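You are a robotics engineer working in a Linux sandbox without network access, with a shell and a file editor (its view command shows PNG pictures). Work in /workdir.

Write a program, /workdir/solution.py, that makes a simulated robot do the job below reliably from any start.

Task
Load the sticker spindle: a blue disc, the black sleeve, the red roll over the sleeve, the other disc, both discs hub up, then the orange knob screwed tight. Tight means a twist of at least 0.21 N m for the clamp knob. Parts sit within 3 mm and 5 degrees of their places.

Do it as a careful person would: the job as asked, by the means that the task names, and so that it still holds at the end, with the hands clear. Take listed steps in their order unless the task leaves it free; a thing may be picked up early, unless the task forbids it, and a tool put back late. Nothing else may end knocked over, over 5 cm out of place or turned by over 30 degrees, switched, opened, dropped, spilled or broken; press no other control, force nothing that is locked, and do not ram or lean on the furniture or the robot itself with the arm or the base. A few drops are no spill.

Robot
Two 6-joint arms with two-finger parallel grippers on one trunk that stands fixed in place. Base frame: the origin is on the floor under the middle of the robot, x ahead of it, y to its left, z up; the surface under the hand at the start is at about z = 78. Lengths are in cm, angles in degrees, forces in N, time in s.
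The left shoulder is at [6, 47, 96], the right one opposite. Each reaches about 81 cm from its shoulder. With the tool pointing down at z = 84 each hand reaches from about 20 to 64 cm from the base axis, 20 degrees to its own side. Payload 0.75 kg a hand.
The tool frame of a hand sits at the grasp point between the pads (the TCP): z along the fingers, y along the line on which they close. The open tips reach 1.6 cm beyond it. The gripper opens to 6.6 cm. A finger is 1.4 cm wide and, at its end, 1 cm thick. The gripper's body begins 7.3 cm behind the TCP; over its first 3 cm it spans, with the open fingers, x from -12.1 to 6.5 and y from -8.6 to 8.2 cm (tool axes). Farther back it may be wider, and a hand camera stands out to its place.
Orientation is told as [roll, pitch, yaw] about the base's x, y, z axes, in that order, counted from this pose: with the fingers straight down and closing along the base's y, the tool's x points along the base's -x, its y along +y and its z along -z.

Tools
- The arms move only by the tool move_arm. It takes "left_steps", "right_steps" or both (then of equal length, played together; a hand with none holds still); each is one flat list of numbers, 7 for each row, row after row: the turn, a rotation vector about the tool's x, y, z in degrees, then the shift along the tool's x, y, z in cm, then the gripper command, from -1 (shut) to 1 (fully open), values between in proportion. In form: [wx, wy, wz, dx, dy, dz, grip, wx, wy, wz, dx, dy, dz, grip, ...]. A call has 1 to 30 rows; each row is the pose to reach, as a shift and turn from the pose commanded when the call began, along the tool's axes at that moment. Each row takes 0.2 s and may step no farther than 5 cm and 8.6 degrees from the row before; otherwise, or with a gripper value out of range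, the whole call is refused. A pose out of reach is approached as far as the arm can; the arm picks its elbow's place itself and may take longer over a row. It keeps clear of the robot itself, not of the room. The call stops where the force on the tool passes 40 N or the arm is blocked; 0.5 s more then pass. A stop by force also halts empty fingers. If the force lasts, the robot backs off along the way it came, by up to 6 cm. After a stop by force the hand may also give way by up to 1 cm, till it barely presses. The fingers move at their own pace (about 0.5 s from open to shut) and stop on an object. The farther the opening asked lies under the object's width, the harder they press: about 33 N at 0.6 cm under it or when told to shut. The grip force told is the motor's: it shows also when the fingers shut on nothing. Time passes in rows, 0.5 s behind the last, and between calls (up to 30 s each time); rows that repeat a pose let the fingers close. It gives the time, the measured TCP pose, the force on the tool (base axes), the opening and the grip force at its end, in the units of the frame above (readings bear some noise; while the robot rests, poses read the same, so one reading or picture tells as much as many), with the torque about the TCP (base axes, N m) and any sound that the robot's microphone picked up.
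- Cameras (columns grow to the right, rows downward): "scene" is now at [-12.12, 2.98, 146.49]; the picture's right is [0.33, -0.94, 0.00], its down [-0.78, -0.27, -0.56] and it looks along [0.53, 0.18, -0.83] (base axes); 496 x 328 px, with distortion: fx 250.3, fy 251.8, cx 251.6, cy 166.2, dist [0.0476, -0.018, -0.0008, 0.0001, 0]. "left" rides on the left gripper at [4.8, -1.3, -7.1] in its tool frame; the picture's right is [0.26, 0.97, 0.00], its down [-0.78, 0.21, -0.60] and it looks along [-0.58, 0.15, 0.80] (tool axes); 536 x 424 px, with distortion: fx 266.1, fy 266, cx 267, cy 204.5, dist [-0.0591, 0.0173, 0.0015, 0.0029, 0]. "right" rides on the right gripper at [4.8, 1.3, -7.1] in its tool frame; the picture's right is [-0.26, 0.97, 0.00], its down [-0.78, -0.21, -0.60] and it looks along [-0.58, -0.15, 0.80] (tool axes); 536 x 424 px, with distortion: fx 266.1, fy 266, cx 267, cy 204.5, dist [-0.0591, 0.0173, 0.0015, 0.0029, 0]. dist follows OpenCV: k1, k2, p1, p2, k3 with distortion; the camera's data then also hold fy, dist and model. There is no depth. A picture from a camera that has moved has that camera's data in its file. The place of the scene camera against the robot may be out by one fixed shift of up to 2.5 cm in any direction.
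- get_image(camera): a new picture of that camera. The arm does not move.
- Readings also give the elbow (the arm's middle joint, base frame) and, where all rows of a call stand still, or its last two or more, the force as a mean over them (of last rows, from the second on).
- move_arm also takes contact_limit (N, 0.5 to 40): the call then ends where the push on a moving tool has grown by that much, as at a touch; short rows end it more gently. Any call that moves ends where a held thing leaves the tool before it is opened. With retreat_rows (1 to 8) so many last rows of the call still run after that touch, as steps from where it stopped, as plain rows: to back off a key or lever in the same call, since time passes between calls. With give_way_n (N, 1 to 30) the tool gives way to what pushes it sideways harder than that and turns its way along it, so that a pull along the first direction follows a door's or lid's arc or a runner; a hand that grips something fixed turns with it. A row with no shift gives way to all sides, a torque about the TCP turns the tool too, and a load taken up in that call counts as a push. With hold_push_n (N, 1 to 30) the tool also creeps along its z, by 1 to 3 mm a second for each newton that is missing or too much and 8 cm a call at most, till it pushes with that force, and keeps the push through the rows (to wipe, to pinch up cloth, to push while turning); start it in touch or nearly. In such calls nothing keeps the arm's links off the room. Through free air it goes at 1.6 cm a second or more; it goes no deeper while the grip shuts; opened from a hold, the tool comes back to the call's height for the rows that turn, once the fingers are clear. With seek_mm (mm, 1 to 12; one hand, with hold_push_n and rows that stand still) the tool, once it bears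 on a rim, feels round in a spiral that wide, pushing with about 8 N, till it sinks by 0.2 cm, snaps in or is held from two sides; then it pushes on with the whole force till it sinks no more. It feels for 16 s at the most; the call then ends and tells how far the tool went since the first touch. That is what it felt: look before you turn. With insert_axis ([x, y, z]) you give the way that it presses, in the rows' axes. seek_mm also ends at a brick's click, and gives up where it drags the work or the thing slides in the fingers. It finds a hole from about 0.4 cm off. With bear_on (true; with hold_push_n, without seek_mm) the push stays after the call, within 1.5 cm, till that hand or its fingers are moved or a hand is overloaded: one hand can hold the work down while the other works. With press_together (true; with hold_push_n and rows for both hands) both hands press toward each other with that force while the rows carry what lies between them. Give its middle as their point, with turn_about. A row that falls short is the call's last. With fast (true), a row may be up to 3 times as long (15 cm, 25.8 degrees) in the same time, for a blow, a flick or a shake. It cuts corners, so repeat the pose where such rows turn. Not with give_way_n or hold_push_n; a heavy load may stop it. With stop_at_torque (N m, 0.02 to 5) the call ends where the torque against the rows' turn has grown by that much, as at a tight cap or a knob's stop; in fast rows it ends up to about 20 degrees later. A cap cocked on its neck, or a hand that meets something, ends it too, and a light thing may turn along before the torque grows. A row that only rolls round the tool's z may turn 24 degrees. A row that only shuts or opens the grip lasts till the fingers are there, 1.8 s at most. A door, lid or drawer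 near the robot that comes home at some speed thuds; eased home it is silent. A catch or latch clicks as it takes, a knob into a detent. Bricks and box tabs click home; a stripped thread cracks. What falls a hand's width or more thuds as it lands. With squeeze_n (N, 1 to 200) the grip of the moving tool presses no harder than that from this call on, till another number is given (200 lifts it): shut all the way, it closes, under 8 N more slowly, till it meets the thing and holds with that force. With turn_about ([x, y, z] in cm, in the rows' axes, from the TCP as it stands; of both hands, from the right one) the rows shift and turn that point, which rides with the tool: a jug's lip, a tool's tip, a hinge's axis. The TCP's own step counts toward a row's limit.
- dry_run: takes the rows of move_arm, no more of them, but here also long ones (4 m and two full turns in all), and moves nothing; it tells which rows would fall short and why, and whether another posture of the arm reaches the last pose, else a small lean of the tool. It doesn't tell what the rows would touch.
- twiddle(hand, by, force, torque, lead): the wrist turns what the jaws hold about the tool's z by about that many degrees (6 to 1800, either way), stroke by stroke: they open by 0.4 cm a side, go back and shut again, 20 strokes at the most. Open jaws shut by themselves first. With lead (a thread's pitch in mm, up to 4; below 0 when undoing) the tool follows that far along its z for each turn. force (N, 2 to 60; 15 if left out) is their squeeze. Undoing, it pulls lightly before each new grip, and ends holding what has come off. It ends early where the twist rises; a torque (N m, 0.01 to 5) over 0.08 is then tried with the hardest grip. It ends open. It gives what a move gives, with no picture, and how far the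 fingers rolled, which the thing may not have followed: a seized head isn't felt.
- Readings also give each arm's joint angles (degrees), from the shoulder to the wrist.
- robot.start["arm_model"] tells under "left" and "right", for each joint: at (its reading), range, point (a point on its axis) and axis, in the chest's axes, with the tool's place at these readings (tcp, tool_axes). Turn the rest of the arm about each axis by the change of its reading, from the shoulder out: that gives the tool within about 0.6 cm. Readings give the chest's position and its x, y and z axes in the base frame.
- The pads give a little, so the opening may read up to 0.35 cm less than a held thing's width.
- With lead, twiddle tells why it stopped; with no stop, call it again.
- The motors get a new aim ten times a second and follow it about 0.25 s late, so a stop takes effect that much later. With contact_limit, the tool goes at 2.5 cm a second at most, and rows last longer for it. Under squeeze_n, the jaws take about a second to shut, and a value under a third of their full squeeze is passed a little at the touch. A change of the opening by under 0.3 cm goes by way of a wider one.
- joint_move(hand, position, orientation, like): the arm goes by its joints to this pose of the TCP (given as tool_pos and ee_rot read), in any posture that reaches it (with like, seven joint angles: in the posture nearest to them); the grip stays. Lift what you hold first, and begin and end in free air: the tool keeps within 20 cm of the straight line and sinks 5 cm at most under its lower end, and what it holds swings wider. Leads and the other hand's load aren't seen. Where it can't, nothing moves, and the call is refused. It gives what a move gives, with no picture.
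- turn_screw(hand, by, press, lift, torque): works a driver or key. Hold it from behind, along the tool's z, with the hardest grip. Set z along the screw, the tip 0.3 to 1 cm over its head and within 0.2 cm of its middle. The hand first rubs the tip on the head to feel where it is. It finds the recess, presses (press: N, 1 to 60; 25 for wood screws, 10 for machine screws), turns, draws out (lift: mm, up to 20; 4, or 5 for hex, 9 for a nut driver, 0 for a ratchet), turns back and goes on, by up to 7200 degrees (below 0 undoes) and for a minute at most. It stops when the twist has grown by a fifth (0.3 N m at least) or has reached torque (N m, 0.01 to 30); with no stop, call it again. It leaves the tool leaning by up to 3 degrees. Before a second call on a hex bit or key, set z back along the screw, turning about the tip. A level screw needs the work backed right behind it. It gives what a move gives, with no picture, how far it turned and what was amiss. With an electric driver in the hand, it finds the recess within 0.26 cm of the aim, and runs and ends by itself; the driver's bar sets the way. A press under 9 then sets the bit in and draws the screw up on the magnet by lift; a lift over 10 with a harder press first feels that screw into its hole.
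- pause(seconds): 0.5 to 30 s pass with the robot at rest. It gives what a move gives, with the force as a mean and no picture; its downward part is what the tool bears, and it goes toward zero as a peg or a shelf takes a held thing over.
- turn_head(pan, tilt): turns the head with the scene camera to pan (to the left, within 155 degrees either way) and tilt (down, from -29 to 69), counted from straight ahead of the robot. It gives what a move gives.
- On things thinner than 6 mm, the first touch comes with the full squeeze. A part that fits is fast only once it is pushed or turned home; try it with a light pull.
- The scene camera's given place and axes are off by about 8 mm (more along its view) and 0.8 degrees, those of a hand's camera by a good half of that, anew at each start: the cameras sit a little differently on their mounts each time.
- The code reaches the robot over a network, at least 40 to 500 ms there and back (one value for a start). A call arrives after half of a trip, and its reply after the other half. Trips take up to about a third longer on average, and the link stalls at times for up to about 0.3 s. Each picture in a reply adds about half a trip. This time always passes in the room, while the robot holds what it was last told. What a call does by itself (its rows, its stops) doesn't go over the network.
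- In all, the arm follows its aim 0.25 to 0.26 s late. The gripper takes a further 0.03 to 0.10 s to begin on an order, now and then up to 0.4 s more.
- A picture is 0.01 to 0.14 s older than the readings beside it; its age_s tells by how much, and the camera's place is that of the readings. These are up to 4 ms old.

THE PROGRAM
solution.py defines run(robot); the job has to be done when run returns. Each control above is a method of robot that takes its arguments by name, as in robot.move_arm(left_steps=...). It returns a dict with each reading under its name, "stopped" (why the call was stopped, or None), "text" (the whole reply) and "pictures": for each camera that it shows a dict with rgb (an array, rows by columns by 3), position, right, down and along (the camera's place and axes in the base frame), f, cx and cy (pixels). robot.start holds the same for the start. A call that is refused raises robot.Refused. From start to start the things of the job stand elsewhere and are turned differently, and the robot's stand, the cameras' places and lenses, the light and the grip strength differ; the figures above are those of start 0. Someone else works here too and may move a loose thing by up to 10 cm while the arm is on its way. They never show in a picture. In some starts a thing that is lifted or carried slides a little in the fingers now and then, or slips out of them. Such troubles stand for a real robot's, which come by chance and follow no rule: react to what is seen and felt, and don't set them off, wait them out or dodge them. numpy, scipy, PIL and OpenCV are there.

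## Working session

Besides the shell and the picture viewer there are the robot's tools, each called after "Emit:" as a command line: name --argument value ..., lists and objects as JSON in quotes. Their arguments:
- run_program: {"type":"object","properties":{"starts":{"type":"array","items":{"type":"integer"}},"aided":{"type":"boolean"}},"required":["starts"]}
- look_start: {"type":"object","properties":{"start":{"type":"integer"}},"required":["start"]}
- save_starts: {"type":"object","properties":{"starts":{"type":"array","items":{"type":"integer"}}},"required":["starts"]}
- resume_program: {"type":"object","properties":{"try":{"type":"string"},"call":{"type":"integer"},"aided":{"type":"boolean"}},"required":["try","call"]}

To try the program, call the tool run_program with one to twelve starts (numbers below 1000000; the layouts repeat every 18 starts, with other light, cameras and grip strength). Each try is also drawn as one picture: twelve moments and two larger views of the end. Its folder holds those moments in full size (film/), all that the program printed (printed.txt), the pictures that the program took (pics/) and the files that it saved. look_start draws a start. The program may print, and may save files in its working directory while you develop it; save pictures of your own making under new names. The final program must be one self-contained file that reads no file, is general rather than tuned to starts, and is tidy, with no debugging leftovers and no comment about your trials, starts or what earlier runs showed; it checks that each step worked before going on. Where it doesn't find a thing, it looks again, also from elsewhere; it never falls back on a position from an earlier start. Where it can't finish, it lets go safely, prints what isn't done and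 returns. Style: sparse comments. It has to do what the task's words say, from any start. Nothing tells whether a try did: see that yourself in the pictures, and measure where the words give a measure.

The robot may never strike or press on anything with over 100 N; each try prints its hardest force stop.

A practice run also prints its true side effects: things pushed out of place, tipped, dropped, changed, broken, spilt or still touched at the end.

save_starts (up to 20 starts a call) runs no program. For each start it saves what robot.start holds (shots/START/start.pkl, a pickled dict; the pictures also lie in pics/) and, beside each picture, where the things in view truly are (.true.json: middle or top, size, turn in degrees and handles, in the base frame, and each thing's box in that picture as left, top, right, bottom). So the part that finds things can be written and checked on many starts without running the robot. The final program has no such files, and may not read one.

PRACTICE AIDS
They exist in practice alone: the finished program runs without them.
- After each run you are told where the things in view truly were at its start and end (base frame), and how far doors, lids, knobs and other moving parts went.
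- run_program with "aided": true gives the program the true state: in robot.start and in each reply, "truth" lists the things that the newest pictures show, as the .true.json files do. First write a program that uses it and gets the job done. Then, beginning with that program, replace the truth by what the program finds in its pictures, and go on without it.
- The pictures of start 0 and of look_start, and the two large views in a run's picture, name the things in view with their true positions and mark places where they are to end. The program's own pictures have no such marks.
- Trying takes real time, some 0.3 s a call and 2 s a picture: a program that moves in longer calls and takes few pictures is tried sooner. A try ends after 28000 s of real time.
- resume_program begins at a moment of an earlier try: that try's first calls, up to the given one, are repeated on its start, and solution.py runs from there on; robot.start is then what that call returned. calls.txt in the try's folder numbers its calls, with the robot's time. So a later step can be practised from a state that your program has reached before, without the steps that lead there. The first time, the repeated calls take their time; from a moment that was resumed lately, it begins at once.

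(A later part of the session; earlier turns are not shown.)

```bash
cd /workdir; sed -n 560,1080p solution.py
```

```text
            J[:3, index] = frame
        J[:3, arm.index] = frame @ (skew(centre - p) @ twist[3:] - twist[:3])
        J[3:, arm.index] = -frame @ twist[3:]
        error = np.r_[fit.eye + frame @ (centre - p) - fit.centre, lean] - shift
        return whiten @ error, whiten @ J

    def solve(self):
        for scale in (30., 10., 4., 3., 3.):
            H, cameras = np.diag(self.spread ** -2), {}
            pull = (self.x - self.prior) / self.spread ** 2
            for sighting in self.sightings:
                error, J = self.errors(sighting, cameras)
                weight = 1 / (1 + error @ error / scale ** 2)
                H, pull = H + weight * J.T @ J, pull + weight * J.T @ error
            self.x = self.x - np.linalg.solve(H, pull)
        self.covariance = np.linalg.inv(H)

    def surprise(self, sighting):
        """How many standard deviations a new sighting lies from what is known so far."""
        error, J = self.errors(sighting, {})
        covariance = np.diag(self.spread ** 2)
        known = len(self.covariance)
        covariance[:known, :known] = self.covariance
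        return float(np.sqrt(error @ np.linalg.solve(np.eye(6) + J @ covariance @ J.T, error)))


# ---------------------------------------------------------------- arms

FRICTION = np.array([.15, 1.05, .45, .2, .25, .2]) * DEG
OPEN = 6.6
MOST_ROWS = 26


class Arm:
    """One arm, commanded in calibrated coordinates. q always holds joint angles as they are read."""

    def __init__(self, robot, hand, survey):
        self.robot, self.hand, self.survey = robot, hand, survey
        self.chain = Chain(robot.start, hand)
        self.index = survey.add(np.zeros(15), ARM_SPREAD)
        self.read(robot.start)
        p, R = tool_reading(robot.start, hand)
        view = View(robot.start['pictures'][hand])
        self.mount = (view.p - p) @ R, R.T @ view.R
        self.aim, self.lead, self.opening = self.q.copy(), np.zeros(6), OPEN
        self.finger_fits = self.looks = 0
        self.mishaps = []

    def read(self, reply):
        guess = np.array(reply[self.hand + '_joint angles'])[JOINTS] * DEG
        self.q = self.chain.inverse(*tool_reading(reply, self.hand), guess)
        self.gap, self.reply = reply[self.hand + '_finger_gap'], reply
        return reply

    def offsets(self, q):
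        """True minus read joint angles, and their derivative by this arm's nine joint unknowns."""
        slope = np.hstack([np.eye(6), np.zeros((6, 3))])
        slope[SAGGING, [6, 7, 8]] = self.chain.forward(q)[2][2, SAGGING] / 50
        return slope @ self.survey.x[self.index[:9]], slope

    def pose(self, q=None):
        q = self.q if q is None else q
        return self.chain.forward(q + self.offsets(q)[0])[:2]

    def camera(self, q):
        offsets, slope = self.offsets(q)
        p, R, J = self.chain.forward(q + offsets)
        x = self.survey.x[self.index]
        lever, twist = R @ (self.mount[0] + x[9:12]), np.zeros((6, 15))
        twist[:, :9] = np.vstack([J[:3] - skew(lever) @ J[3:], J[3:]]) @ slope
        twist[:3, 9:12] = twist[3:, 12:] = R
        return p + lever, R @ turn(x[12:]) @ self.mount[1], twist, p, R

    def picture(self):
        view = View(self.robot.get_image(camera=self.hand)['pictures'][self.hand])
        R = view.R @ self.mount[1].T
        view.q = self.chain.inverse(view.p - R @ self.mount[0], R, self.q)
        self.place(view)
        return view

    def place(self, view):
        """Puts a picture's camera where the calibration has it, and masks the fingers."""
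        view.p, view.R, _, p, R = self.camera(view.q)
        view.blind[:] = 0
        for side in (-1, 1):
            for corners in (finger_corners, block_corners):
                view.mask(p + corners(self.gap, side) @ R.T)

    def joints(self, p, R, near=None):
        """The readings at which the tool truly has this pose."""
        near = self.q if near is None else near
        q = self.chain.inverse(p, R, near + self.offsets(near)[0])
        return q - self.offsets(q - self.offsets(q)[0])[0]

    def posture(self, p, R):
        """As joints, in the elbow-up posture with the wrist unwound."""
        heading, sign = self.chain.heading(p), np.sign(self.chain.axes[0, 2])
        waist = self.chain.zero[0] + sign * (heading - self.chain.heading(self.chain.points[4]))
        return self.joints(p, R, np.array([waist, -30 * DEG, 95 * DEG, 0, 70 * DEG, 0]))

    def margin(self, p, R):
        """How far the joints stay from their stops and from a straight wrist, which is singular."""
        q, (low, high) = self.posture(p, R), self.chain.limits.T
        return min(*(q - low), *(high - q), q[4] - 8 * DEG) if norm(self.pose(q)[0] - p) < .1 else 0.

    @property
    def loaded(self):
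        return self.opening == 0 and self.gap > 1

    def send(self, rows, aim, **options):
        grip = np.clip(self.opening / OPEN * 2 - 1, -1, 1)
        steps = [float(value) for row in rows for value in (*row, grip)]
        reply = self.read(self.robot.move_arm(**{self.hand + '_steps': steps}, **options))
        self.aim = aim
        if reply['stopped'] or 'seek_mm' in options:
            self.aim, self.lead = self.q.copy(), np.zeros(6)
        return reply['stopped']

    def aim_at(self, aims, **options):
        """Sends a row for each aim, and more between those that lie too far apart."""
        p0, R0, _ = self.chain.forward(self.aim)
        rows = [np.zeros(6)]
        for p, R, _ in map(self.chain.forward, aims):
            row = np.r_[turn_vector(R0.T @ R) / DEG, (p - p0) @ R0]
            step = row - rows[-1]
            rows.extend(np.linspace(rows[-1], row, 2 + int(max(norm(step[:3]) / 8.4, norm(step[3:]) / 4.9)))[1:])
        return self.send(rows[1:], aims[-1], **options)

    def follow(self, path, **options):
        """Plays a joint path. The aim leads each joint by its friction, in the way it is to move."""
        if np.abs(self.aim - self.q).max() > 6 * DEG:
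            self.aim_at([self.q + np.clip(self.aim - self.q, -3 * DEG, 3 * DEG)])
            self.aim, self.lead = self.q.copy(), np.zeros(6)
        q, aims, lead = self.q, [self.aim], self.lead
        for target in path:
            step = np.where(np.abs(target - q) > 2e-4, target - q, 0)
            new_lead = np.where(step != 0, np.sign(step) * FRICTION, lead)
            aims.append(aims[-1] + step + new_lead - lead)
            q, lead = q + step, new_lead
        stopped = self.aim_at(aims[1:], **options)
        if not stopped:
            short = q - self.q
            self.lead = np.clip(lead + np.where(short * lead < 0, .4, 1) * short, -FRICTION, FRICTION)
        return stopped

    def line(self, p, R, pace=1.5, **options):
        p0, R0 = self.pose()
        swing = turn_vector(R @ R0.T)
        count = int(np.clip(np.ceil(max(norm(p - p0) / pace, norm(swing) / (4 * DEG))), 1, MOST_ROWS))
        path = [self.q]
        for f in np.arange(1, count + 1) / count:
            path.append(self.joints(p0 + f * (p - p0), turn(f * swing) @ R0, path[-1]))
        return self.follow(path[1:] + path[-1:], **options)

    def ease(self, p, R):
        """A guarded line; False if it is blocked. The joints' friction alone can trip a low guard."""
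        for limit in (15, 21, 28):
            if not self.line(p, R, .5, contact_limit=limit):
                return norm(self.pose()[0] - p) < 1.2
            if norm(self.pose()[0] - p) < .3:
                return True
        return False

    def swing(self, p, R):
        """Goes through free air by the joints; the shoulder lifts the hand where its way would sag."""
        goal = self.posture(p, R)
        floor = min(self.chain.forward(q)[0][2] for q in (self.q, goal)) - .5

        def between(f):
            q = self.q + f * (goal - self.q)
            p_now, _, J = self.chain.forward(q)
            q[1] += max(floor - p_now[2], 0) * J[2, 1] / max(J[2, 1] ** 2, 400)
            return q

        for _ in range(4):
            poses = [self.chain.forward(between(f)) for f in np.linspace(0, 1, 9)]
            length = max(max(norm(a[0] - b[0]) / 2.8, norm(turn_vector(a[1].T @ b[1])) / (5.5 * DEG))
                         for a, b in zip(poses, poses[1:]))
            count = max(int(np.ceil(8 * length)), 1)
            path = [between(f) for f in np.arange(1, count + 1) / count][:MOST_ROWS]
            stopped = self.follow(path + path[-1:])
            if stopped:
                raise Trouble(f'a move {stopped}')
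            if count <= MOST_ROWS:
                break

    def settle(self, p, R, point=np.zeros(3), within=.08, tries=5):
        """Trims the pose till a point that rides with the tool is where it should be."""
        for _ in range(tries):
            p_now, R_now = self.pose()
            error = p_now + R_now @ point - p - R @ point
            if norm(error * [1, 1, .4]) < within and norm(turn_vector(R_now.T @ R)) < .7 * DEG:
                break
            self.line(p, R)

    def rest(self, **options):
        self.send(np.zeros((2, 6)), self.aim, **options)

    def relax(self):
        """Drops the lead over the joints' friction, which makes the hand creep while the wrist turns."""
        self.aim_at([self.aim - self.lead])
        self.lead = np.zeros(6)

    def grip(self, opening, **options):
        self.opening = opening
        self.rest(**options)

    def roll(self, angle, pace, **options):
        """Turns the wrist alone, clockwise seen from above."""
        count = max(int(np.ceil(abs(angle) / pace)), 1)
        rows = [(0, 0, angle / DEG * (i + 1) / count, 0, 0, 0) for i in range(count)]
        return self.send(rows, self.aim + np.eye(6)[5] * angle * self.chain.roll_sign, **options)

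    def room_to_roll(self, direction):
        return (direction * self.chain.roll_sign * (self.chain.limits[5] - self.q[5])).max() - 15 * DEG

    def twist(self):
        """The torque against a clockwise turn of the wrist."""
        return -float(self.reply[self.hand + '_ft_torque'] @ tool_reading(self.reply, self.hand)[1][:, 2])

    def feel_down(self):
        """Feels round on a rim till the held part sinks."""
        down = self.pose()[1].T @ -UP
        self.send(np.zeros((3, 6)), self.aim, hold_push_n=7, seek_mm=4, insert_axis=down.tolist())


# ---------------------------------------------------------------- the table and the things on it

# heights above a part's foot: where the fingers pinch it, and how low their tips may go
GRIP_HEIGHTS = {'disc': (1.1, .55), 'sleeve': (2.4, 1.6), 'roll': (3.4, 2.6), 'knob': (1.05, .3)}
GRIP_WIDTH = {'disc': 2.4, 'sleeve': 2.4, 'roll': 5.6, 'knob': 2.75}
LEAN_RANGE = -33 * DEG, 47 * DEG
TIP = height('spindle')
TRAVEL = 15.
YAWS = np.arange(-180, 180, 15) * DEG
SCOOP_OPENING = 3.4


def approach_opening(kind):
    return min(GRIP_WIDTH[kind] + 2., OPEN)


def gripper_boxes(opening):
    """Boxes round the hand, as (low corner, high corner) in tool axes; the finger tips come last."""
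    boxes = [((-2, -8.6, -14), (2, 8.6, -7.3)), ((3.5, -2.7, -14), (6.6, 2.7, -6.6)),
             ((-12.1, -3, -15), (-2, 3, -9.8)), ((-4, -4, -28), (4, 4, -14))]
    for x0, x1, thick, z0, z1 in ((-2.5, 2.4, 4., -7.3, -4.2), (-2.5, 2.4, 2.7, -4.2, -2), (-1.4, 1.7, 1.8, -2, 0),
                                  (-.7, 1.3, 1., 0, 1.6)):
        boxes += [((x0, opening / 2, z0), (x1, opening / 2 + thick, z1)),
                  ((x0, -opening / 2 - thick, z0), (x1, -opening / 2, z1))]
    return np.array(boxes)


def clearance(p, R, opening, cloud, table):
    """The room round the hand; negative where it would touch a thing or the table."""
    boxes, tips = gripper_boxes(opening), np.vstack([finger_corners(opening, side) for side in (-1, 1)])
    if p[2] + min((boxes[:-2] * R[2]).min(1).sum(1).min() - .1, (tips @ R[2]).min() + .05) < table:
        return -1.
    near = (cloud[np.linalg.norm(cloud - p + 8 * R[:, 2], axis=1) < 17] - p) @ R
    outside = np.maximum(boxes[:, 0] - near[:, None], near[:, None] - boxes[:, 1])
    return float((np.linalg.norm(np.maximum(outside, 0), axis=2) + np.minimum(outside.max(2), 0)).min(initial=9.))


def planned_hold(kind, lean):
    """A part's foot and axes in the tool's axes when the fingers lean so much against its axis."""
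    pinch, low = GRIP_HEIGHTS[kind]
    beyond = np.clip((pinch - low - .6 * abs(np.sin(lean))) / abs(np.cos(lean)), .2, .8 if abs(lean) < 2 else .5)
    axes = tool_axes(0, lean).T
    return np.array([.25, 0, 1.6 - beyond]) - pinch * axes[:, 2], axes


def grip_depth(kind, hold):
    """How far down a held part the finger tips reach."""
    return height(kind) - (np.array([.45, 0, 1.6]) - hold[0]) @ hold[1][:, 2]


def standing_tilts(kind):
    return np.array([0, np.pi, -np.pi] if kind in ('sleeve', 'roll') else [0.])


def set_down_tilt(kind, lean):
    """The tilt at which a part held with this lean is put down: standing if the table leaves the hand room."""
    for rest in (*standing_tilts(kind), *np.copysign([np.pi / 2, np.pi], lean)):
        tilt = lean - np.clip(lean - rest, *LEAN_RANGE)
        if abs(tilt - rest) < 18 * DEG:
            break
    return tilt


def gripping(kind, foot, axes, lean, yaw):
    """The tool pose that takes a part."""
    R = axes @ tool_axes(yaw, lean)
    return foot - R @ planned_hold(kind, lean)[0], R


def placing(kind, hold, point, yaw):
    """The tool pose that rests a held part on a point."""
    axis = hold[1][:, 2]
    lean = np.arctan2(-axis[0], -axis[2])
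    R = tool_axes(yaw, lean - set_down_tilt(kind, lean))
    wanted = R @ tool_axes(0, lean).T @ UP
    R = align(R @ axis, wanted) @ R
    return point - lowest(kind, wanted) * UP - R @ hold[0], R


def scooping(middle, yaw, side):
    """The tool pose with one finger under the rim of a disc that lies hub down, and the other over it."""
    R = tool_axes(yaw, 45 * DEG) @ turn([0, 0, side * np.pi / 2])
    tip = middle + turn([0, 0, yaw]) @ [-3.35, 0, -.1]
    return tip - R @ [.45, -np.sign(R[2, 1]) * SCOOP_OPENING / 2, 1.6], R


class Thing:
    """state: lost, loose (upright on the table), fallen (in any other pose), held or fitted."""

    def __init__(self, survey, kind, level):
        self.survey, self.kind, self.level = survey, kind, level
        self.index, self.axes, self.state, self.seen = None, np.eye(3), 'lost', False
        self.latest = self.hold = None
        self.regrips = 0

    def put(self, foot):
        self.index, self.axes, self.state = np.r_[self.survey.add(foot[:2], 3.), self.level], np.eye(3), 'loose'

    def lay(self, foot, axis):
        level_axis = unit(np.cross(UP, axis) + 1e-9)
        self.index, self.state = self.survey.add(foot, 1.), 'fallen'
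        self.axes = np.c_[np.cross(level_axis, axis), level_axis, axis]

    def lose(self):
        self.state, self.seen = 'lost', False

    @property
    def foot(self):
        return self.survey.x[self.index]

    @property
    def middle(self):
        return self.foot + self.axes[:, 2] * height(self.kind) / 2

    @property
    def toppled(self):
        return self.axes[2, 2] < .6

    @property
    def screen(self):
        return self.foot, self.axes, self.kind

    def cloud(self):
        return surface(self.kind) @ self.axes.T + self.foot


class TableMap:
    """Which centimetre squares were seen to be bare wood, and which to be covered by equipment."""

    def __init__(self):
        self.grid = np.stack(np.meshgrid(np.arange(12., 80), np.arange(-70., 71), [0.], indexing='ij'), -1)[:, :, 0]
        self.wood, self.covered = np.zeros((2,) + self.grid.shape[:2])

    def add(self, view, level, things):
        points = (self.grid + level * UP).reshape(-1, 3)
        uv = view.project(points)
        shown = view.shows(uv) & (unit(view.p - points)[:, 2] > .4) & ((points - view.p) @ view.R[:, 2] > 5)
        for thing in things:
            shown &= ~hidden(points, view.p, *thing.screen)
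            shown &= np.linalg.norm((points - thing.middle)[:, :2], axis=1) > radius(thing.kind) + 2
        cells = view.cells(uv)
        self.wood += (shown & (view.colour('wood')[cells] > .4)).reshape(self.wood.shape)
        self.covered += (shown & (view.colour('plain')[cells] > .4)).reshape(self.wood.shape)

    def cloud(self, level):
        """Whatever covers the wood is taken to rise steeply from its border."""
        covered = ((self.covered > 0) & (self.wood == 0)).astype(np.uint8)
        covered = cv2.morphologyEx(covered, cv2.MORPH_OPEN, np.ones((5, 5), np.uint8))
        depth = cv2.distanceTransform(covered, cv2.DIST_L2, 3)
        tops = self.grid + np.minimum(2.7 + .8 * depth, 10)[..., None] * UP
        return np.vstack([tops[covered > 0], (self.grid + 1.5 * UP)[(covered > 0) & (depth < 1.5)]]) + level * UP

    def spots(self, margin):
        bare = cv2.morphologyEx((self.wood > self.covered).astype(np.uint8), cv2.MORPH_CLOSE, np.ones((3, 3), np.uint8))
        room = cv2.distanceTransform(np.pad(bare, 1), cv2.DIST_L2, 3)[1:-1, 1:-1]
        return self.grid[::2, ::2][room[::2, ::2] > margin]


def strain(arm, p, R, rise):
    """The cost of a tool pose, and of rise cm above it, in the wrist's twist and the arm's stretch."""
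    twist = (np.arctan2(-R[1, 0], -R[0, 0]) - arm.chain.heading(p) + np.pi) % (2 * np.pi) - np.pi
    slack = min(arm.chain.slack(p, R), arm.chain.slack(p + rise * UP, R))
    return .3 * twist ** 2 + .5 * max(1.5 - slack, 0) if slack > 0 and R[2, 2] < -.5 else np.inf


def risk(arm, p, R, opening, cloud, table):
    """The cost of a tool pose in the room that it leaves round the hand and in the joints, and in past failures."""
    room = clearance(p, R, opening, cloud, table)
    if room < .3:
        return np.inf
    high = arm.chain.within_reach(np.r_[p[:2], table + TRAVEL + 3], R)
    margin = min(arm.margin(p, R), arm.margin(high, R)) / DEG
    failures = sum(norm(p - at) < 4 and norm(turn_vector(R.T @ axes)) < 25 * DEG for at, axes in arm.mishaps)
    return 2 * max(2 - room, 0) ** 2 + .4 * max(10 - margin, 0) + failures ** 2 if margin > 4 else np.inf


def best_yaw(arm, pose, opening, rise, cloud, table):
    """The cheapest yaw for the tool pose that pose(yaw) gives, as (cost, yaw)."""
    best = np.inf, 0.
    for cost, yaw in sorted((strain(arm, *pose(yaw), rise), yaw) for yaw in YAWS):
        if cost < best[0]:
            best = min(best, (cost + risk(arm, *pose(yaw), opening, cloud, table), yaw))
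    return best


# ---------------------------------------------------------------- moving about and seeing

# each part in its order, with the height of its seat above the table
STACK = [('disc', 1.35), ('sleeve', 3.15), ('roll', 1.78), ('disc', 7.55), ('knob', 9.37)]
SLEEVE_TOP = 7.55
THREAD_START = 10.
SEAT_TOLERANCE = .35
# the front of the plate that carries the arms
PLATE = np.array([11.5, 0, 82]) + box((6, 1.5), (60, 1.5), (2, 2))
HEAD_POSES = (0, 50), (30, 45), (-30, 45), (0, 62), (0, 35)


def resting_level(kind, seat):
    """Where a part comes to rest on the spindle by itself."""
    return THREAD_START if kind == 'knob' else seat


class Bench:
    """Knows where things are, and moves the arms over them."""

    def __init__(self, robot):
        self.robot, self.survey, self.map = robot, Survey(), TableMap()
        self.arms = [Arm(robot, hand, self.survey) for hand in HANDS]
        self.level = self.survey.add([TABLE], .6)
        self.spindle = Thing(self.survey, 'spindle', self.level)
        self.parts = [Thing(self.survey, kind, self.level) for kind, _ in STACK]
        self.stack, self.active, self.explored, self.head_shift = [], None, False, np.zeros(3)
        self.survey.solve()

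    @property
    def table(self):
        return self.survey.x[self.level[0]]

    def standing(self, *but):
        return [t for t in [self.spindle] + self.parts if t.state not in ('lost', 'held') and t not in but]

    def obstacles(self, *but):
        return np.vstack([t.cloud() for t in self.standing(*but)] + [self.map.cloud(self.table), PLATE])

    def screens(self, thing):
        return [t.screen for t in self.standing(thing) if t.seen]

    def axis_point(self, rise):
        return self.spindle.foot + rise * UP

    def nearest_arm(self, point):
        return min(self.arms, key=lambda arm: norm(point - arm.chain.shoulder))

    def vacant(self, thing, foot):
        return all(norm((foot - t.middle)[:2]) > radius(t.kind) + radius(thing.kind) - 1.2
                   for t in self.standing(thing) if t.seen or thing.state == 'lost')

    def free_spots(self, part, near):
        size = radius(part.kind) + part.toppled * height(part.kind) / 2
        spots = self.map.spots(size + 1.5) + self.table * UP
        for thing in self.standing(part):
            spots = spots[np.linalg.norm((spots - thing.middle)[:, :2], axis=1) > radius(thing.kind) + size + 3]
        return spots[np.argsort(np.linalg.norm(spots - near, axis=1))]

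    def rise(self, arm, level):
        """Straight up; from where the arm is at full stretch the hand leans as well."""
        p, R = arm.pose()
        straight = [z for z in np.arange(level, p[2] + 1, -1.) if arm.chain.slack(np.r_[p[:2], z], R) > -.5]
        for z in straight[:1] + [level]:
            if arm.pose()[0][2] < z - 1.:
                goal = np.r_[p[:2], z]
                if z not in straight:
                    R = arm.chain.leaned(goal, R)
                    goal = arm.chain.within_reach(goal, R)
                stopped = arm.line(goal, R)
                if stopped:
                    raise Trouble(f'a lift {stopped}')

    def park(self, arm):
        side = np.sign(arm.chain.shoulder[1])
        self.rise(arm, self.table + TRAVEL)
        arm.swing(np.array([20., 30 * side, self.table + 27]), tool_axes(-50 * DEG * side))
        if self.active is arm:
            self.active = None

    def travel(self, arm, p, R, hanging=0.):
        """Up, over everything, and to the spot above the pose."""
        if self.active not in (None, arm):
            self.park(self.active)
        self.active = arm
        level = self.table + TRAVEL + hanging
        self.rise(arm, level)
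        arm.swing(arm.chain.within_reach(np.r_[p[:2], max(p[2], level)], R), R)

    def view_from(self, arm, target, distance, twist=0.):
        for lean in np.arange(0, 61, 5) * DEG:
            R = tool_axes(arm.chain.heading(target) + twist * (1 - lean), lean)
            p = target - R @ [-2., 0, distance]
            p[2] = max(p[2], self.table + max(TRAVEL + 2, .9 * distance))
            if arm.chain.slack(p, R) > 1:
                break
        self.travel(arm, p, R)
        if arm.opening != OPEN:
            arm.grip(OPEN)

    def head_view(self, pan, tilt):
        if self.active:
            self.park(self.active)
        self.robot.turn_head(pan=pan, tilt=tilt)
        view = View(self.robot.get_image(camera='scene')['pictures']['scene'])
        view.p += self.head_shift
        return view

    def sighting(self, arm, view, thing, fit):
        depth_share = .003 + .0012 * norm(fit.centre - fit.eye) / radius(thing.kind)
```

```bash
cd /workdir; sed -n 1080,1662p solution.py
```

```text
        depth_share = .003 + .0012 * norm(fit.centre - fit.eye) / radius(thing.kind)
        return arm, view.q, fit, (thing.index, PIVOT[thing.kind]), *fit.as_measurement(depth_share, .7 * DEG)

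    def sight(self, arm, view, thing, middle, reach):
        """Finds an upright thing within reach of a point and adds it to the survey."""
        fixed, calibrated = thing.state == 'fitted' or thing is self.spindle, arm.looks > 1
        spread = (1, 1, .3, .02, .02, .01) if calibrated else (1, 1, 1.2, .07, .07, .01)
        starts = [middle] if thing.seen and calibrated else []
        if not (fixed and starts):
            starts += [foot for _, foot in candidates(view, thing.kind, middle, reach) if self.vacant(thing, foot)]
        for foot in starts[:4]:
            fit = fit_thing(view, thing.kind, foot, np.eye(3), spread, screens=self.screens(thing),
                            threaded=thing.state == 'fitted')
            if fit.quality < (.88 if thing.toppled else .65) or fit.inner_quality < .35 or fit.cover < .45:
                continue
            if calibrated and not fixed and (abs(fit.origin[2] - self.table) > .7 or fit.axis[2] < .99):
                continue
            if thing.state in ('lost', 'fallen') or self.survey.surprise(self.sighting(arm, view, thing, fit)) > 6:
                if fixed:
                    continue
                trial = Thing(self.survey, thing.kind, self.level)
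                trial.put(fit.origin)
                if self.survey.surprise(self.sighting(arm, view, trial, fit)) > 6:
                    continue
                thing.put(fit.origin)
            self.survey.sightings.append(self.sighting(arm, view, thing, fit))
            thing.seen, thing.latest = True, fit.shifted(self.table - fit.origin[2])
            return True
        return False

    def astray_fits(self, view, part, middle, reach):
        """Fits of a part in any pose: as last seen, end for end, on the spindle, and wherever its colour shows."""
        kind, screens, spread = part.kind, self.screens(part), (1, 1, .6, .15, .15, .15)
        if part.state == 'fallen':
            yield fit_thing(view, kind, part.foot, part.axes, spread, screens=screens)
            far_end = part.foot + sum(SHAPES[kind]['solid'][0][1:]) * part.axes[:, 2]
            yield fit_thing(view, kind, far_end, part.axes * [1, -1, -1], spread, screens=screens)
        if norm((middle - self.spindle.foot)[:2]) < reach and kind == STACK[len(self.stack)][0]:
            poses = [(self.axis_point(z), np.eye(3)) for z in np.arange(STACK[len(self.stack)][1], TIP, .2)]
            yield search(view, kind, poses, box((.2, .1), (.2, .1), (0, 1)), (.3, .3, .3, .05, .05, .01), screens, True)
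        for _, spot in candidates(view, kind, middle, reach, .2, fallen=True)[:4]:
            yield search(view, kind, resting_poses(kind, spot), box((1.5, .15), (1.5, .15), (0, 1)), spread, screens)

    def sight_astray(self, view, part, middle, reach):
        """Finds a part that does not stand upright on the table."""
        for fit in self.astray_fits(view, part, middle, reach):
            gap = fit.origin[2] + lowest(part.kind, fit.axis) - self.table
            centre = fit.origin + fit.axis * height(part.kind) / 2
            twin = any(t.kind == part.kind and norm(t.middle - centre) < 2 for t in self.standing(part))
            if fit.quality < .7 or fit.inner_quality < .35 or fit.cover < .45 or twin or not -1 < gap < TIP:
                continue
            if part.seen and norm(part.middle - centre) < 1 or (
                    fit.cover > .85 and colour_share(view, part.kind, fit, self.screens(part)) > .35):
                part.lay(fit.shifted(-gap) if gap < .5 else fit.origin, fit.axis)
                part.seen, part.latest = True, part.foot
                return True
        return False

    def look(self, arm, wanted=None):
        """Takes a hand picture and returns the things that were found in it."""
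        view, found = arm.picture(), []
        if arm.opening == OPEN and arm.finger_fits < 4:
            fit = fit_fingers(view, *arm.pose(view.q), OPEN)
            if fit.quality > .7:
                self.survey.sightings.append((arm, view.q, fit, None, *fit.as_measurement(.004, .15 * DEG)))
                arm.finger_fits += 1
                self.survey.solve()
                arm.place(view)
        below = np.r_[view.p[:2], self.table] + view.R[:, 2] * [6, 6, 0]
        bare = all(part.state != 'fitted' for part in self.parts)
        for thing in [self.spindle] * bare + self.parts:
            if thing.state == 'held' or thing.state == 'lost' and not arm.looks:
                continue
            if thing.state == 'lost':
                middle, reach = below, 25
            else:
                in_view = view.shows(view.project(thing.foot + ring(1.5, PIVOT[thing.kind], 6))).all()
                middle = np.r_[thing.middle[:2], self.table] if thing.state == 'fallen' else thing.foot
                reach = 12 if in_view or thing is wanted or not thing.seen else 3
            if self.sight(arm, view, thing, middle, reach) or (
                    thing is wanted and self.explored and self.sight_astray(view, thing, middle, reach)):
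                found.append(thing)
                if not arm.looks and len(found) == 1:
                    self.survey.solve()
                    arm.place(view)
        self.survey.solve()
        arm.place(view)
        arm.looks += bool(found)
        if arm.looks > 1:
            self.map.add(view, self.table, self.standing())
        return found

    def guess_places(self, view, spindle_foot):
        """Rough places of everything from the head camera."""
        for thing in [self.spindle] + self.parts:
            thing.lose()
        self.spindle.put(spindle_foot)
        for part in sorted(self.parts, key=lambda t: -radius(t.kind)):
            for _, foot in candidates(view, part.kind, spindle_foot, 40, .2):
                apart = all(norm(foot - t.foot) > radius(t.kind) + radius(part.kind) for t in self.standing())
                if apart and on_table(view, foot):
                    part.put(foot)
                    break

    def calibrate(self, arm):
        """Views the spindle from several sides; False if it is not there."""
        seen = 0
        for count, view in enumerate(((26, 0), (18, 1.1), (18, -1.1), (15, 0), (22, .6), (22, -.6), (30, 0), (17, 0))):
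            self.view_from(arm, self.spindle.foot, *view)
            seen += self.spindle in self.look(arm)
            if seen >= 4 and arm.finger_fits >= 2 or count > 2 and not seen:
                break
        return seen >= 3 and arm.finger_fits >= 1

    def explore(self):
        """Finds the spindle, calibrates both arms on it and looks for the parts."""
        for arm in self.arms:
            self.park(arm)
        for pose in HEAD_POSES:
            view = self.head_view(*pose)
            for _, foot in candidates(view, 'spindle', np.array([42., 0, self.table]), 30, .45)[:2]:
                self.guess_places(view, foot)
                if all(self.calibrate(arm) for arm in sorted(self.arms, key=lambda a: norm(foot - a.chain.shoulder))):
                    self.head_shift = (self.spindle.foot - foot) * [1, 1, 0]
                    for part in self.parts:
                        if not part.seen:
                            self.find(part)
                    self.explored = True
                    return
        raise Missing('the spindle was not found')

    def hunches(self, part):
        """Where to look for a part: where it was, where the head camera sees its like, then all over."""
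        if part.index is not None:
            yield np.r_[part.middle[:2], self.table], 0.
            yield np.r_[part.middle[:2], self.table], 1.
        views = [self.head_view(*pose) for pose in HEAD_POSES[:2]]
        for fallen in (False, True):
            for view in views:
                feet = [foot for _, foot in candidates(view, part.kind, self.spindle.foot, 65, .15, fallen)]
                yield from [(foot, 0.) for foot in feet if self.vacant(part, foot) and on_table(view, foot)][:2]
        for spot in np.array([(x, y, self.table) for y in (0, 18, -18, 36, -36, 54, 72) for x in (30, 50)]):
            if any(on_table(view, spot) for view in views):
                yield spot, 0.

    def find(self, part):
        part.lose()
        for spot, twist in self.hunches(part):
            arm = self.nearest_arm(spot)
            self.view_from(arm, spot, 25, twist)
            if part in self.look(arm, part):
                return True
        return False

    def in_tool(self, arm, part, hold, threaded=False):
        """Measures the pose of a part between the fingers in the tool's axes; None if it is not seen there."""
        view = arm.picture()
        p, R = arm.pose(view.q)
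        view.p, view.R = (view.p - p) @ R, R.T @ view.R
        screens, spread = [((self.spindle.foot - p) @ R, R.T, 'spindle')], (.3, .1, .3, .03, .06, .01)
        best = fit_thing(view, part.kind, *hold, spread, (7, 4, 3, 3), screens, threaded)
        if best.quality < .72:
            swings = [turn([0, tilt * DEG, 0]) for tilt in range(-30, 31, 5)]
            poses = [(UP + swing @ (hold[0] - UP), swing @ hold[1]) for swing in swings]
            other = search(view, part.kind, poses, box((1.5, .1), (0, 1), (2, .1)), spread, screens, threaded)
            best = other if other.matched > 1.15 * best.matched + 3 else best
        change = norm(np.cross(best.axis, hold[1][:, 2]))
        if best.quality < .5 or best.cover < .3:
            return None
        axes = hold[1] if change < (3.5 if part.kind == 'knob' else .8) * DEG else best.axes
        return best.centre - PIVOT[part.kind] * axes[:, 2], axes

    def mount(self, part, level):
        part.index = np.r_[self.spindle.index[:2], self.survey.add([self.table + level], .7)]
        part.axes, part.state, part.seen = np.eye(3), 'fitted', True

    def seated(self, arm, part, low, high):
        """Looks whether a part sits between these heights on the spindle."""
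        level = np.clip(part.foot[2] - self.table, low, high) if part.state == 'fallen' else high
        self.mount(part, level)
        for distance, twist in ((13, 0), (12, .9), (12, -.9)):
            self.view_from(arm, self.axis_point(level), distance, twist)
            if part in self.look(arm):
                if low - SEAT_TOLERANCE < part.foot[2] - self.table < high + SEAT_TOLERANCE:
                    return True
        part.lose()
        return False


# ---------------------------------------------------------------- the job

# leans of the fingers against a part's axis, for a part that stands and for one that is toppled
LEANS = np.array([0, 6, 12, 18, 24, 30, 36]) * DEG
RIGHTING_LEANS = np.array([57, -43, 137, -123, 147, -133, 90, -90, 180]) * DEG
PITCH = .1
# twists in N m: one that is safely tight, and the one that is aimed for
TIGHT, AMPLE = .25, .33


class Job(Bench):
    tight = False

    def leg(self, part, start, goal, rise, around):
        """The cheapest way to take a part from a pose to a point: (cost, arm, lean, yaw, end yaw)."""
        kind, cloud, toppled = part.kind, self.obstacles(part), start[1][2, 2] < .6
        best, opening = (np.inf,), approach_opening(kind)
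        for lean in RIGHTING_LEANS[:2 if kind == 'disc' else None] if toppled else LEANS:
            hold = planned_hold(kind, lean)
            least = 2 * min((set_down_tilt(kind, lean) - standing_tilts(kind)) ** 2) if toppled else 8 * lean ** 2
            for arm in self.arms:
                if least < best[0]:
                    cost, yaw = best_yaw(arm, partial(gripping, kind, *start, lean), opening, 4., cloud, self.table)
                    if least + cost < best[0]:
                        more, end = best_yaw(arm, partial(placing, kind, hold, goal), opening, rise, around, self.table)
                        best = min(best, (least + cost + more, arm, lean, yaw, end), key=lambda way: way[0])
        return best

    def last_leg(self, part, start, seat):
        around = self.obstacles(part, self.spindle, *self.stack)
        return self.leg(part, start, self.axis_point(seat), TIP + 1 - seat, around)

    def route(self, part, seat):
        """The first leg toward the spindle, and the spot on the table where it ends if it gets no farther."""
        start, via = (part.foot, part.axes), None
        best = (np.inf,) if part.toppled else self.last_leg(part, start, seat)
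        if best[0] > 4:
            cloud, least = self.obstacles(part), best[0] - 2
            for spot in self.free_spots(part, np.array([32., 0, self.table]))[:60:4]:
                first = self.leg(part, start, spot, 4., cloud)
                cost = first[0] + (self.last_leg(part, (spot, np.eye(3)), seat)[0] if first[0] < least else 0)
                if cost < least:
                    best, via, least = first, spot, cost
        if best[0] == np.inf:
            part.seen = False
            raise Trouble(f'there is no room to take the {part.kind}')
        return best[1:], via

    def approach(self, arm, part, lean, yaw):
        """Brings the open fingers round a part and gives its pose between them; None if it is elsewhere."""
        kind, planned, axis = part.kind, part.middle, part.axes[:, 2]
        p, R = gripping(kind, part.foot, part.axes, lean, yaw)
        point, way = planned_hold(kind, lean)[0], UP if part.toppled else axis
        above = ((part.foot - p) @ way - lowest(kind, -axis if part.toppled else -UP) + 2) * way

        def in_place():
            return norm(part.middle - planned) < 1 and part.axes[:, 2] @ axis > .98

        self.travel(arm, p + above + UP, R)
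        arm.opening = approach_opening(kind)
        self.look(arm, part)
        if not in_place() or clearance(p, R, arm.opening, self.obstacles(part), self.table - .2) < .1:
            return None
        if arm.line(part.foot - R @ point + above + UP, R, pace=1.) or part not in self.look(arm, part):
            part.seen = False
            return None
        if not in_place():
            return None
        foot, R = part.latest, align(axis, part.axes[:, 2]) @ R
        p = foot - R @ point
        if arm.margin(p, R) < DEG:
            return None
        arm.settle(p + above, R, point, .25, 2)
        if not arm.ease(p + .3 * way, R):
            raise Trouble(f'the fingers met something above the {kind}')
        arm.settle(p, R, point, .13, 3)
        for _ in range(4):
            p, R = arm.pose()
            hold = self.in_tool(arm, part, ((foot - p) @ R, R.T @ part.axes))
            if hold is None or norm(hold[0] - point) > .6:
                return None
            tips_on_flange = kind == 'disc' and grip_depth(kind, hold) > 1.27
            if not tips_on_flange:
                return hold[0], R.T @ part.axes
            arm.line(p + .15 * axis, R)
        return None

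    def pinches(self, arm, part):
        return abs(arm.gap + .12 - GRIP_WIDTH[part.kind]) < .3

    def pick(self, arm, part, lean, yaw):
        """Takes a part and lifts it; False if that has to be done afresh."""
        planned = gripping(part.kind, part.foot, part.axes, lean, yaw)
        hold = self.approach(arm, part, lean, yaw)
        if hold is None:
            arm.mishaps.append(planned)
            return False
        arm.grip(0, squeeze_n=200)
        if not self.pinches(arm, part):
            raise Trouble(f'the fingers missed the {part.kind}')
        stood = part.state == 'loose'
        part.state, part.hold = 'held', (hold[0] * [1, 0, 1], hold[1])
        for level in (arm.pose()[0][2] + 4, self.table + TRAVEL):
            self.rise(arm, level)
            self.check_hold(arm, part)
            if stood and part.regrips < 3 and grip_depth(part.kind, part.hold) < .75:
                part.regrips += 1
                self.put_down(arm, part, part.foot, yaw)
                return False
        return True

    def check_hold(self, arm, part, threaded=False):
        """Tells how far the part has slid in the hand; infinite if it is felt there but not seen."""
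        hold = self.in_tool(arm, part, part.hold, threaded)
        if not arm.loaded:
            raise Trouble(f'the {part.kind} left the hand')
        if hold is None:
            return np.inf
        slid, part.hold = norm(hold[0] - part.hold[0]), hold
        return slid

    def held_foot(self, arm, part):
        p, R = arm.pose()
        return p + R @ part.hold[0]

    def carry(self, arm, part, point, yaw):
        p, R = placing(part.kind, part.hold, np.r_[point[:2], self.table + TIP + 2], yaw)
        self.travel(arm, p, R, p[2] - self.table - TRAVEL)
        self.check_hold(arm, part)

    def lower(self, arm, part, point, yaw, pace=.5):
        """Moves the held part toward a point and tells how far above it the part stays."""
        p, R = placing(part.kind, part.hold, point, yaw)
        arm.line(p, R, pace=pace, contact_limit=16)
        if not arm.loaded:
            raise Trouble(f'the {part.kind} left the hand')
        return (self.held_foot(arm, part) - p - R @ part.hold[0])[2]

    def put_down(self, arm, part, spot, yaw):
        self.lower(arm, part, spot + 1.5 * UP, yaw, 1.)
        self.check_hold(arm, part)
        for _ in range(4):
            if self.lower(arm, part, spot, yaw) < .12:
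                break
        upright = (arm.pose()[1] @ part.hold[1])[2, 2] > .995
        if not upright:
            arm.mishaps.append(arm.pose())
        part.put(self.held_foot(arm, part))
        part.seen = upright
        arm.grip(approach_opening(part.kind))
        self.rise(arm, self.table + TRAVEL)

    def enter(self, arm, part, rim, yaw):
        """Gets the held part's hole over a rim at this height of the spindle."""
        threaded, depth = rim < TIP, .55 if part.kind == 'knob' else .8
        for _ in range(5):
            for _ in range(3):
                p, R = placing(part.kind, part.hold, self.axis_point(rim + .55), yaw)
                if arm.chain.slack(p, R) < -.8 or (R @ part.hold[1])[2, 2] < .999:
                    raise Trouble(f'the {part.kind} is held too aslant to reach the spindle')
                arm.settle(p, R, part.hold[0], .1)
                slid = self.check_hold(arm, part, threaded)
                if slid < .08:
                    break
            if slid == np.inf and not threaded:
                raise Trouble(f'the {part.kind} is not seen in the hand')
            goal = self.axis_point(rim - depth)
            if not any(self.lower(arm, part, goal, yaw, .3) < depth - .35 for _ in range(2)):
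                arm.feel_down()
            self.check_hold(arm, part, True)
            offset = self.held_foot(arm, part) - self.axis_point(rim)
            if offset[2] < -.3 and norm(offset[:2]) < .45:
                return
        raise Trouble(f'the {part.kind} did not go on')

    def thread(self, arm, part, seat, yaw):
        """Slides the held part down the spindle to where it rests, and lets go."""
        rest = resting_level(part.kind, seat)

        def left():
            return self.held_foot(arm, part)[2] - self.table - rest

        self.carry(arm, part, self.spindle.foot, yaw)
        self.enter(arm, part, TIP, yaw)
        if part.kind == 'roll':
            self.lower(arm, part, self.axis_point(SLEEVE_TOP + 1.), yaw)
            self.enter(arm, part, SLEEVE_TOP, yaw)
        for _ in range(10):
            before = left()
            if before < .3:
                break
            self.lower(arm, part, self.axis_point(rest + (.7 if before > 1.5 else .1)), yaw)
            self.check_hold(arm, part, True)
            if left() > max(before - .15, .9):
                self.enter(arm, part, rest + left(), yaw)
        if left() > .9:
            raise Trouble(f'the {part.kind} sticks on the spindle')
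        arm.grip(approach_opening(part.kind))
        self.confirm(arm, part, seat)

    def confirm(self, arm, part, seat):
        if not self.seated(arm, part, seat, resting_level(part.kind, seat)):
            raise Trouble(f'the {part.kind} is not on its seat')
        self.stack.append(part)

    def plan_flip(self, disc):
        cloud = self.obstacles(disc)

        def cost(arm, yaw):
            return sum(strain(arm, p, R, 8.) + risk(arm, p, R, SCOOP_OPENING, cloud, self.table)
                       for p, R in (scooping(disc.middle, yaw, side) for side in (1, -1)))

        least, arm, yaw = min(((cost(arm, yaw), arm, yaw) for arm in self.arms for yaw in YAWS), key=lambda w: w[0])
        if least == np.inf:
            raise Trouble('there is no room to turn the disc over')
        return arm, yaw

    def flip(self, disc):
        """Turns over a disc that lies hub down: scoops up its rim, pinches it, rolls the wrist and lets it down."""
        (arm, yaw), planned = self.plan_flip(disc), disc.middle
        back, scoop = np.array([[-1.6, 0, 0], [2., 0, 2.9]]) @ turn([0, 0, yaw]).T
        p, R = scooping(planned, yaw, 1)
        self.travel(arm, p, R)
        arm.opening = SCOOP_OPENING
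        for rise in (8., 3.):
            arm.line(p + back + rise * UP, R)
            if disc not in self.look(arm, disc) or norm(disc.middle - planned) > 1:
                return
        p, R = scooping(disc.middle, yaw, 1)
        if not arm.ease(p + back + .4 * UP, R):
            raise Trouble('the fingers met something beside the disc')
        for offset in (back, 0):
            arm.settle(p + offset, R, within=.1, tries=3)
        arm.line(p + scoop, R, pace=.4)
        arm.grip(0, squeeze_n=200)
        if not .15 < arm.gap < .7:
            raise Trouble('the fingers missed the rim of the disc')
        p, R = scooping(disc.middle, yaw, -1)
        self.travel(arm, p, R, 5.)
        arm.ease(p + scoop, R)
        arm.grip(SCOOP_OPENING)
        arm.ease(p + 2 * back + .5 * UP, R)

    def load(self, kind, seat):
        """Brings the next part one step nearer to its seat."""
        waiting = [t for t in self.parts if t.kind == kind and t not in self.stack]
        part = min(waiting, key=lambda t: (t.state == 'loose', t.index is None or norm(t.foot - self.spindle.foot)))
        if not part.seen and not any(self.find(part) for _ in range(3)):
            raise Missing(f'the {kind} was not found')
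        offset = part.foot - self.spindle.foot
        if norm(offset[:2]) < .5 and not part.toppled and offset[2] < resting_level(kind, seat) + SEAT_TOLERANCE:
            return self.confirm(self.nearest_arm(part.foot), part, seat)
        if kind == 'disc' and part.axes[2, 2] < -.9:
            self.flip(part)
            return part.lose()
        (arm, lean, yaw, end_yaw), via = self.route(part, seat)
        if not self.pick(arm, part, lean, yaw):
            return
        if via is None:
            self.thread(arm, part, seat, end_yaw)
        else:
            self.carry(arm, part, via, end_yaw)
            self.put_down(arm, part, via, end_yaw)

    def take_knob(self, arm, knob, level):
        """Winds the open hand back and closes it lightly on the knob."""
        point, ribs = np.array([0, 0, .75]), self.axis_point(level + 1.2)
        arm.roll(-arm.room_to_roll(-1), 22 * DEG)
        R = arm.pose()[1]
        R = arm.chain.leaned(ribs, align(R[:, 2], -UP) @ R)
        arm.settle(ribs - R @ point, R, point, .12)
        arm.relax()
        arm.grip(0, squeeze_n=16)
        if not self.pinches(arm, knob):
            raise Trouble('the fingers missed the knob')

    def cinch(self, arm, friction):
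        """Turns on in small steps with the full grip, and gives the two highest twists."""
        arm.grip(0, squeeze_n=200)
        twists = [0.]
        for step in range(20):
            stopped = arm.roll(5 * DEG, 2.5 * DEG)
            twists.append(arm.twist() - friction)
            second, best = sorted(twists)[-2:]
            skids = stopped or twists[-1] < best - .12
            runs_free = step > 4 and np.mean(twists[-4:]) < .1
            if second > TIGHT and best > AMPLE or skids or runs_free or arm.room_to_roll(1) < -5 * DEG:
                break
        return second, best

    def tighten(self, knob, seat):
        """Screws the knob down stroke by stroke, till one grip shows an ample twist or two show a tight one."""
        arm = self.nearest_arm(self.spindle.foot)
        level = knob.foot[2] - self.table
        p = self.axis_point(level + 2.2)
        R = tool_axes(arm.chain.heading(p))
        self.travel(arm, p + 3 * UP, arm.chain.leaned(p + 3 * UP, R))
        arm.opening = 4.6
        if not arm.ease(p, arm.chain.leaned(p, R)):
            raise Trouble('the fingers met something above the knob')
        idle, proofs = [.04], 0
        for _ in range(14):
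            self.take_knob(arm, knob, max(level, seat))
            before, overdue = arm.q[5], level < seat - .15
            stopped = arm.roll(arm.room_to_roll(1) - overdue * 60 * DEG, 16 * DEG, stop_at_torque=.12)
            level -= PITCH * abs(arm.q[5] - before) / (2 * np.pi)
            if not (stopped or overdue):
                idle.append(arm.twist())
            elif arm.room_to_roll(1) > 40 * DEG:
                second, best = self.cinch(arm, np.clip(np.median(idle), .03, .1))
                if second > TIGHT:
                    proofs += 2 if best > AMPLE else 1
            arm.grip(4.)
            if proofs >= 2:
                break
        if not self.seated(arm, knob, seat, seat):
            raise Trouble('the knob is not down on the disc')
        if proofs < 2:
            raise Trouble('the knob does not get tight')
        self.tight = True

    def stow(self, arm, part):
        """Puts a held part on a free spot of the table."""
        cloud, opening = self.obstacles(part), approach_opening(part.kind)
        ways = [(*best_yaw(arm, partial(placing, part.kind, part.hold, spot), opening, 4., cloud, self.table), spot)
                for spot in self.free_spots(part, part.foot)[:60:2]]
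        cost, yaw, spot = min(ways, key=lambda way: max(way[0], 2), default=(np.inf, 0, None))
        if cost == np.inf:
            yaw, spot = arm.chain.heading(part.foot), np.r_[part.foot[:2], self.table]
        self.carry(arm, part, spot, yaw)
        self.put_down(arm, part, spot, yaw)

    def recover(self):
        """Frees the working hand and raises it; what it still holds goes back on the table."""
        arm = self.active
        if arm is None:
            return
        arm.mishaps.append(arm.pose())
        arm.rest()
        for part in [t for t in self.parts if t.state == 'held']:
            if arm.loaded:
                self.stow(arm, part)
            else:
                part.put(arm.pose()[0])
                part.lose()
        if arm.opening == 0:
            arm.grip(min(arm.gap + 2, OPEN))
        self.rise(arm, self.table + TRAVEL)

    def work(self):
        setbacks, failed = 0, False
        for _ in range(60):
            try:
                if failed:
                    self.recover()
                failed = False
                if not self.explored:
                    self.explore()
                elif len(self.stack) < len(STACK):
                    self.load(*STACK[len(self.stack)])
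                else:
                    return self.tighten(self.stack[-1], STACK[-1][1])
            except (Trouble, self.robot.Refused) as trouble:
                setbacks, failed = setbacks + 1, True
                if setbacks > 10:
                    raise
                print('Trying again:', trouble)
                if len(self.stack) == len(STACK):
                    self.stack.pop().lose()
        raise Trouble('too many attempts')

    def withdraw(self):
        """Lets go and takes the working hand away."""
        for _ in range(3):
            try:
                if self.active:
                    self.recover()
                    self.park(self.active)
            except (Trouble, self.robot.Refused) as trouble:
                print('The hand is not yet clear:', trouble)


def run(robot):
    job = Job(robot)
    try:
        job.work()
    except Exception as trouble:
        print('Stopped:', trouble)
    job.withdraw()
    if job.tight:
        print('The spindle is loaded and the knob is tight.')
    else:
        undone = [f'the {kind} is not fitted' for kind, _ in STACK[len(job.stack):]]
        print('Not done:', ', '.join(undone + ['the knob is not tight']))
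```

Emit:
save_starts --starts '[161]'

```text
shots/161: start.pkl, pics/000_scene.true.json, pics/000_right.true.json, pics/000_left.true.json
```

Emit:
look_start --start 161

```text
time_s: 0.0
left_tool_pos: [36.03, 31.84, 106.71]
left_ee_rot: [0.1, 0.4, -0.1]
left_wrist_force: [0.4, 1.0, -0.2]
left_ft_torque: [0.01, 0.0, -0.01]
left_finger_gap: 6.6
left_grasp_force: 0.1
left_joint angles: [26.7, -4.1, 0.0, 93.5, 0.2, 91.1, 26.6]
left_elbow: [9.64, 45.33, 126.44]
right_tool_pos: [28.96, 1.26, 104.02]
right_ee_rot: [-0.7, 0.4, 0.0]
right_wrist_force: [0.9, -0.1, -0.1]
right_ft_torque: [0.04, -0.05, -0.03]
right_finger_gap: 6.62
right_grasp_force: 0.1
right_joint angles: [64.6, 51.6, 0.0, 10.6, 0.1, 118.6, 64.5]
right_elbow: [17.42, -22.42, 109.93]
chest position: [0.02, 0.03, 96.01]
chest axes: [[1.0, -0.0002, 0.0], [0.0002, 1.0, 0.0], [0.0, 0.0, 1.0]]
head pan, tilt: [31.4, 48.7]
pictures: runs/051_start161/pics/000_scene.png, runs/051_start161/pics/000_right.png, runs/051_start161/pics/000_left.png
```

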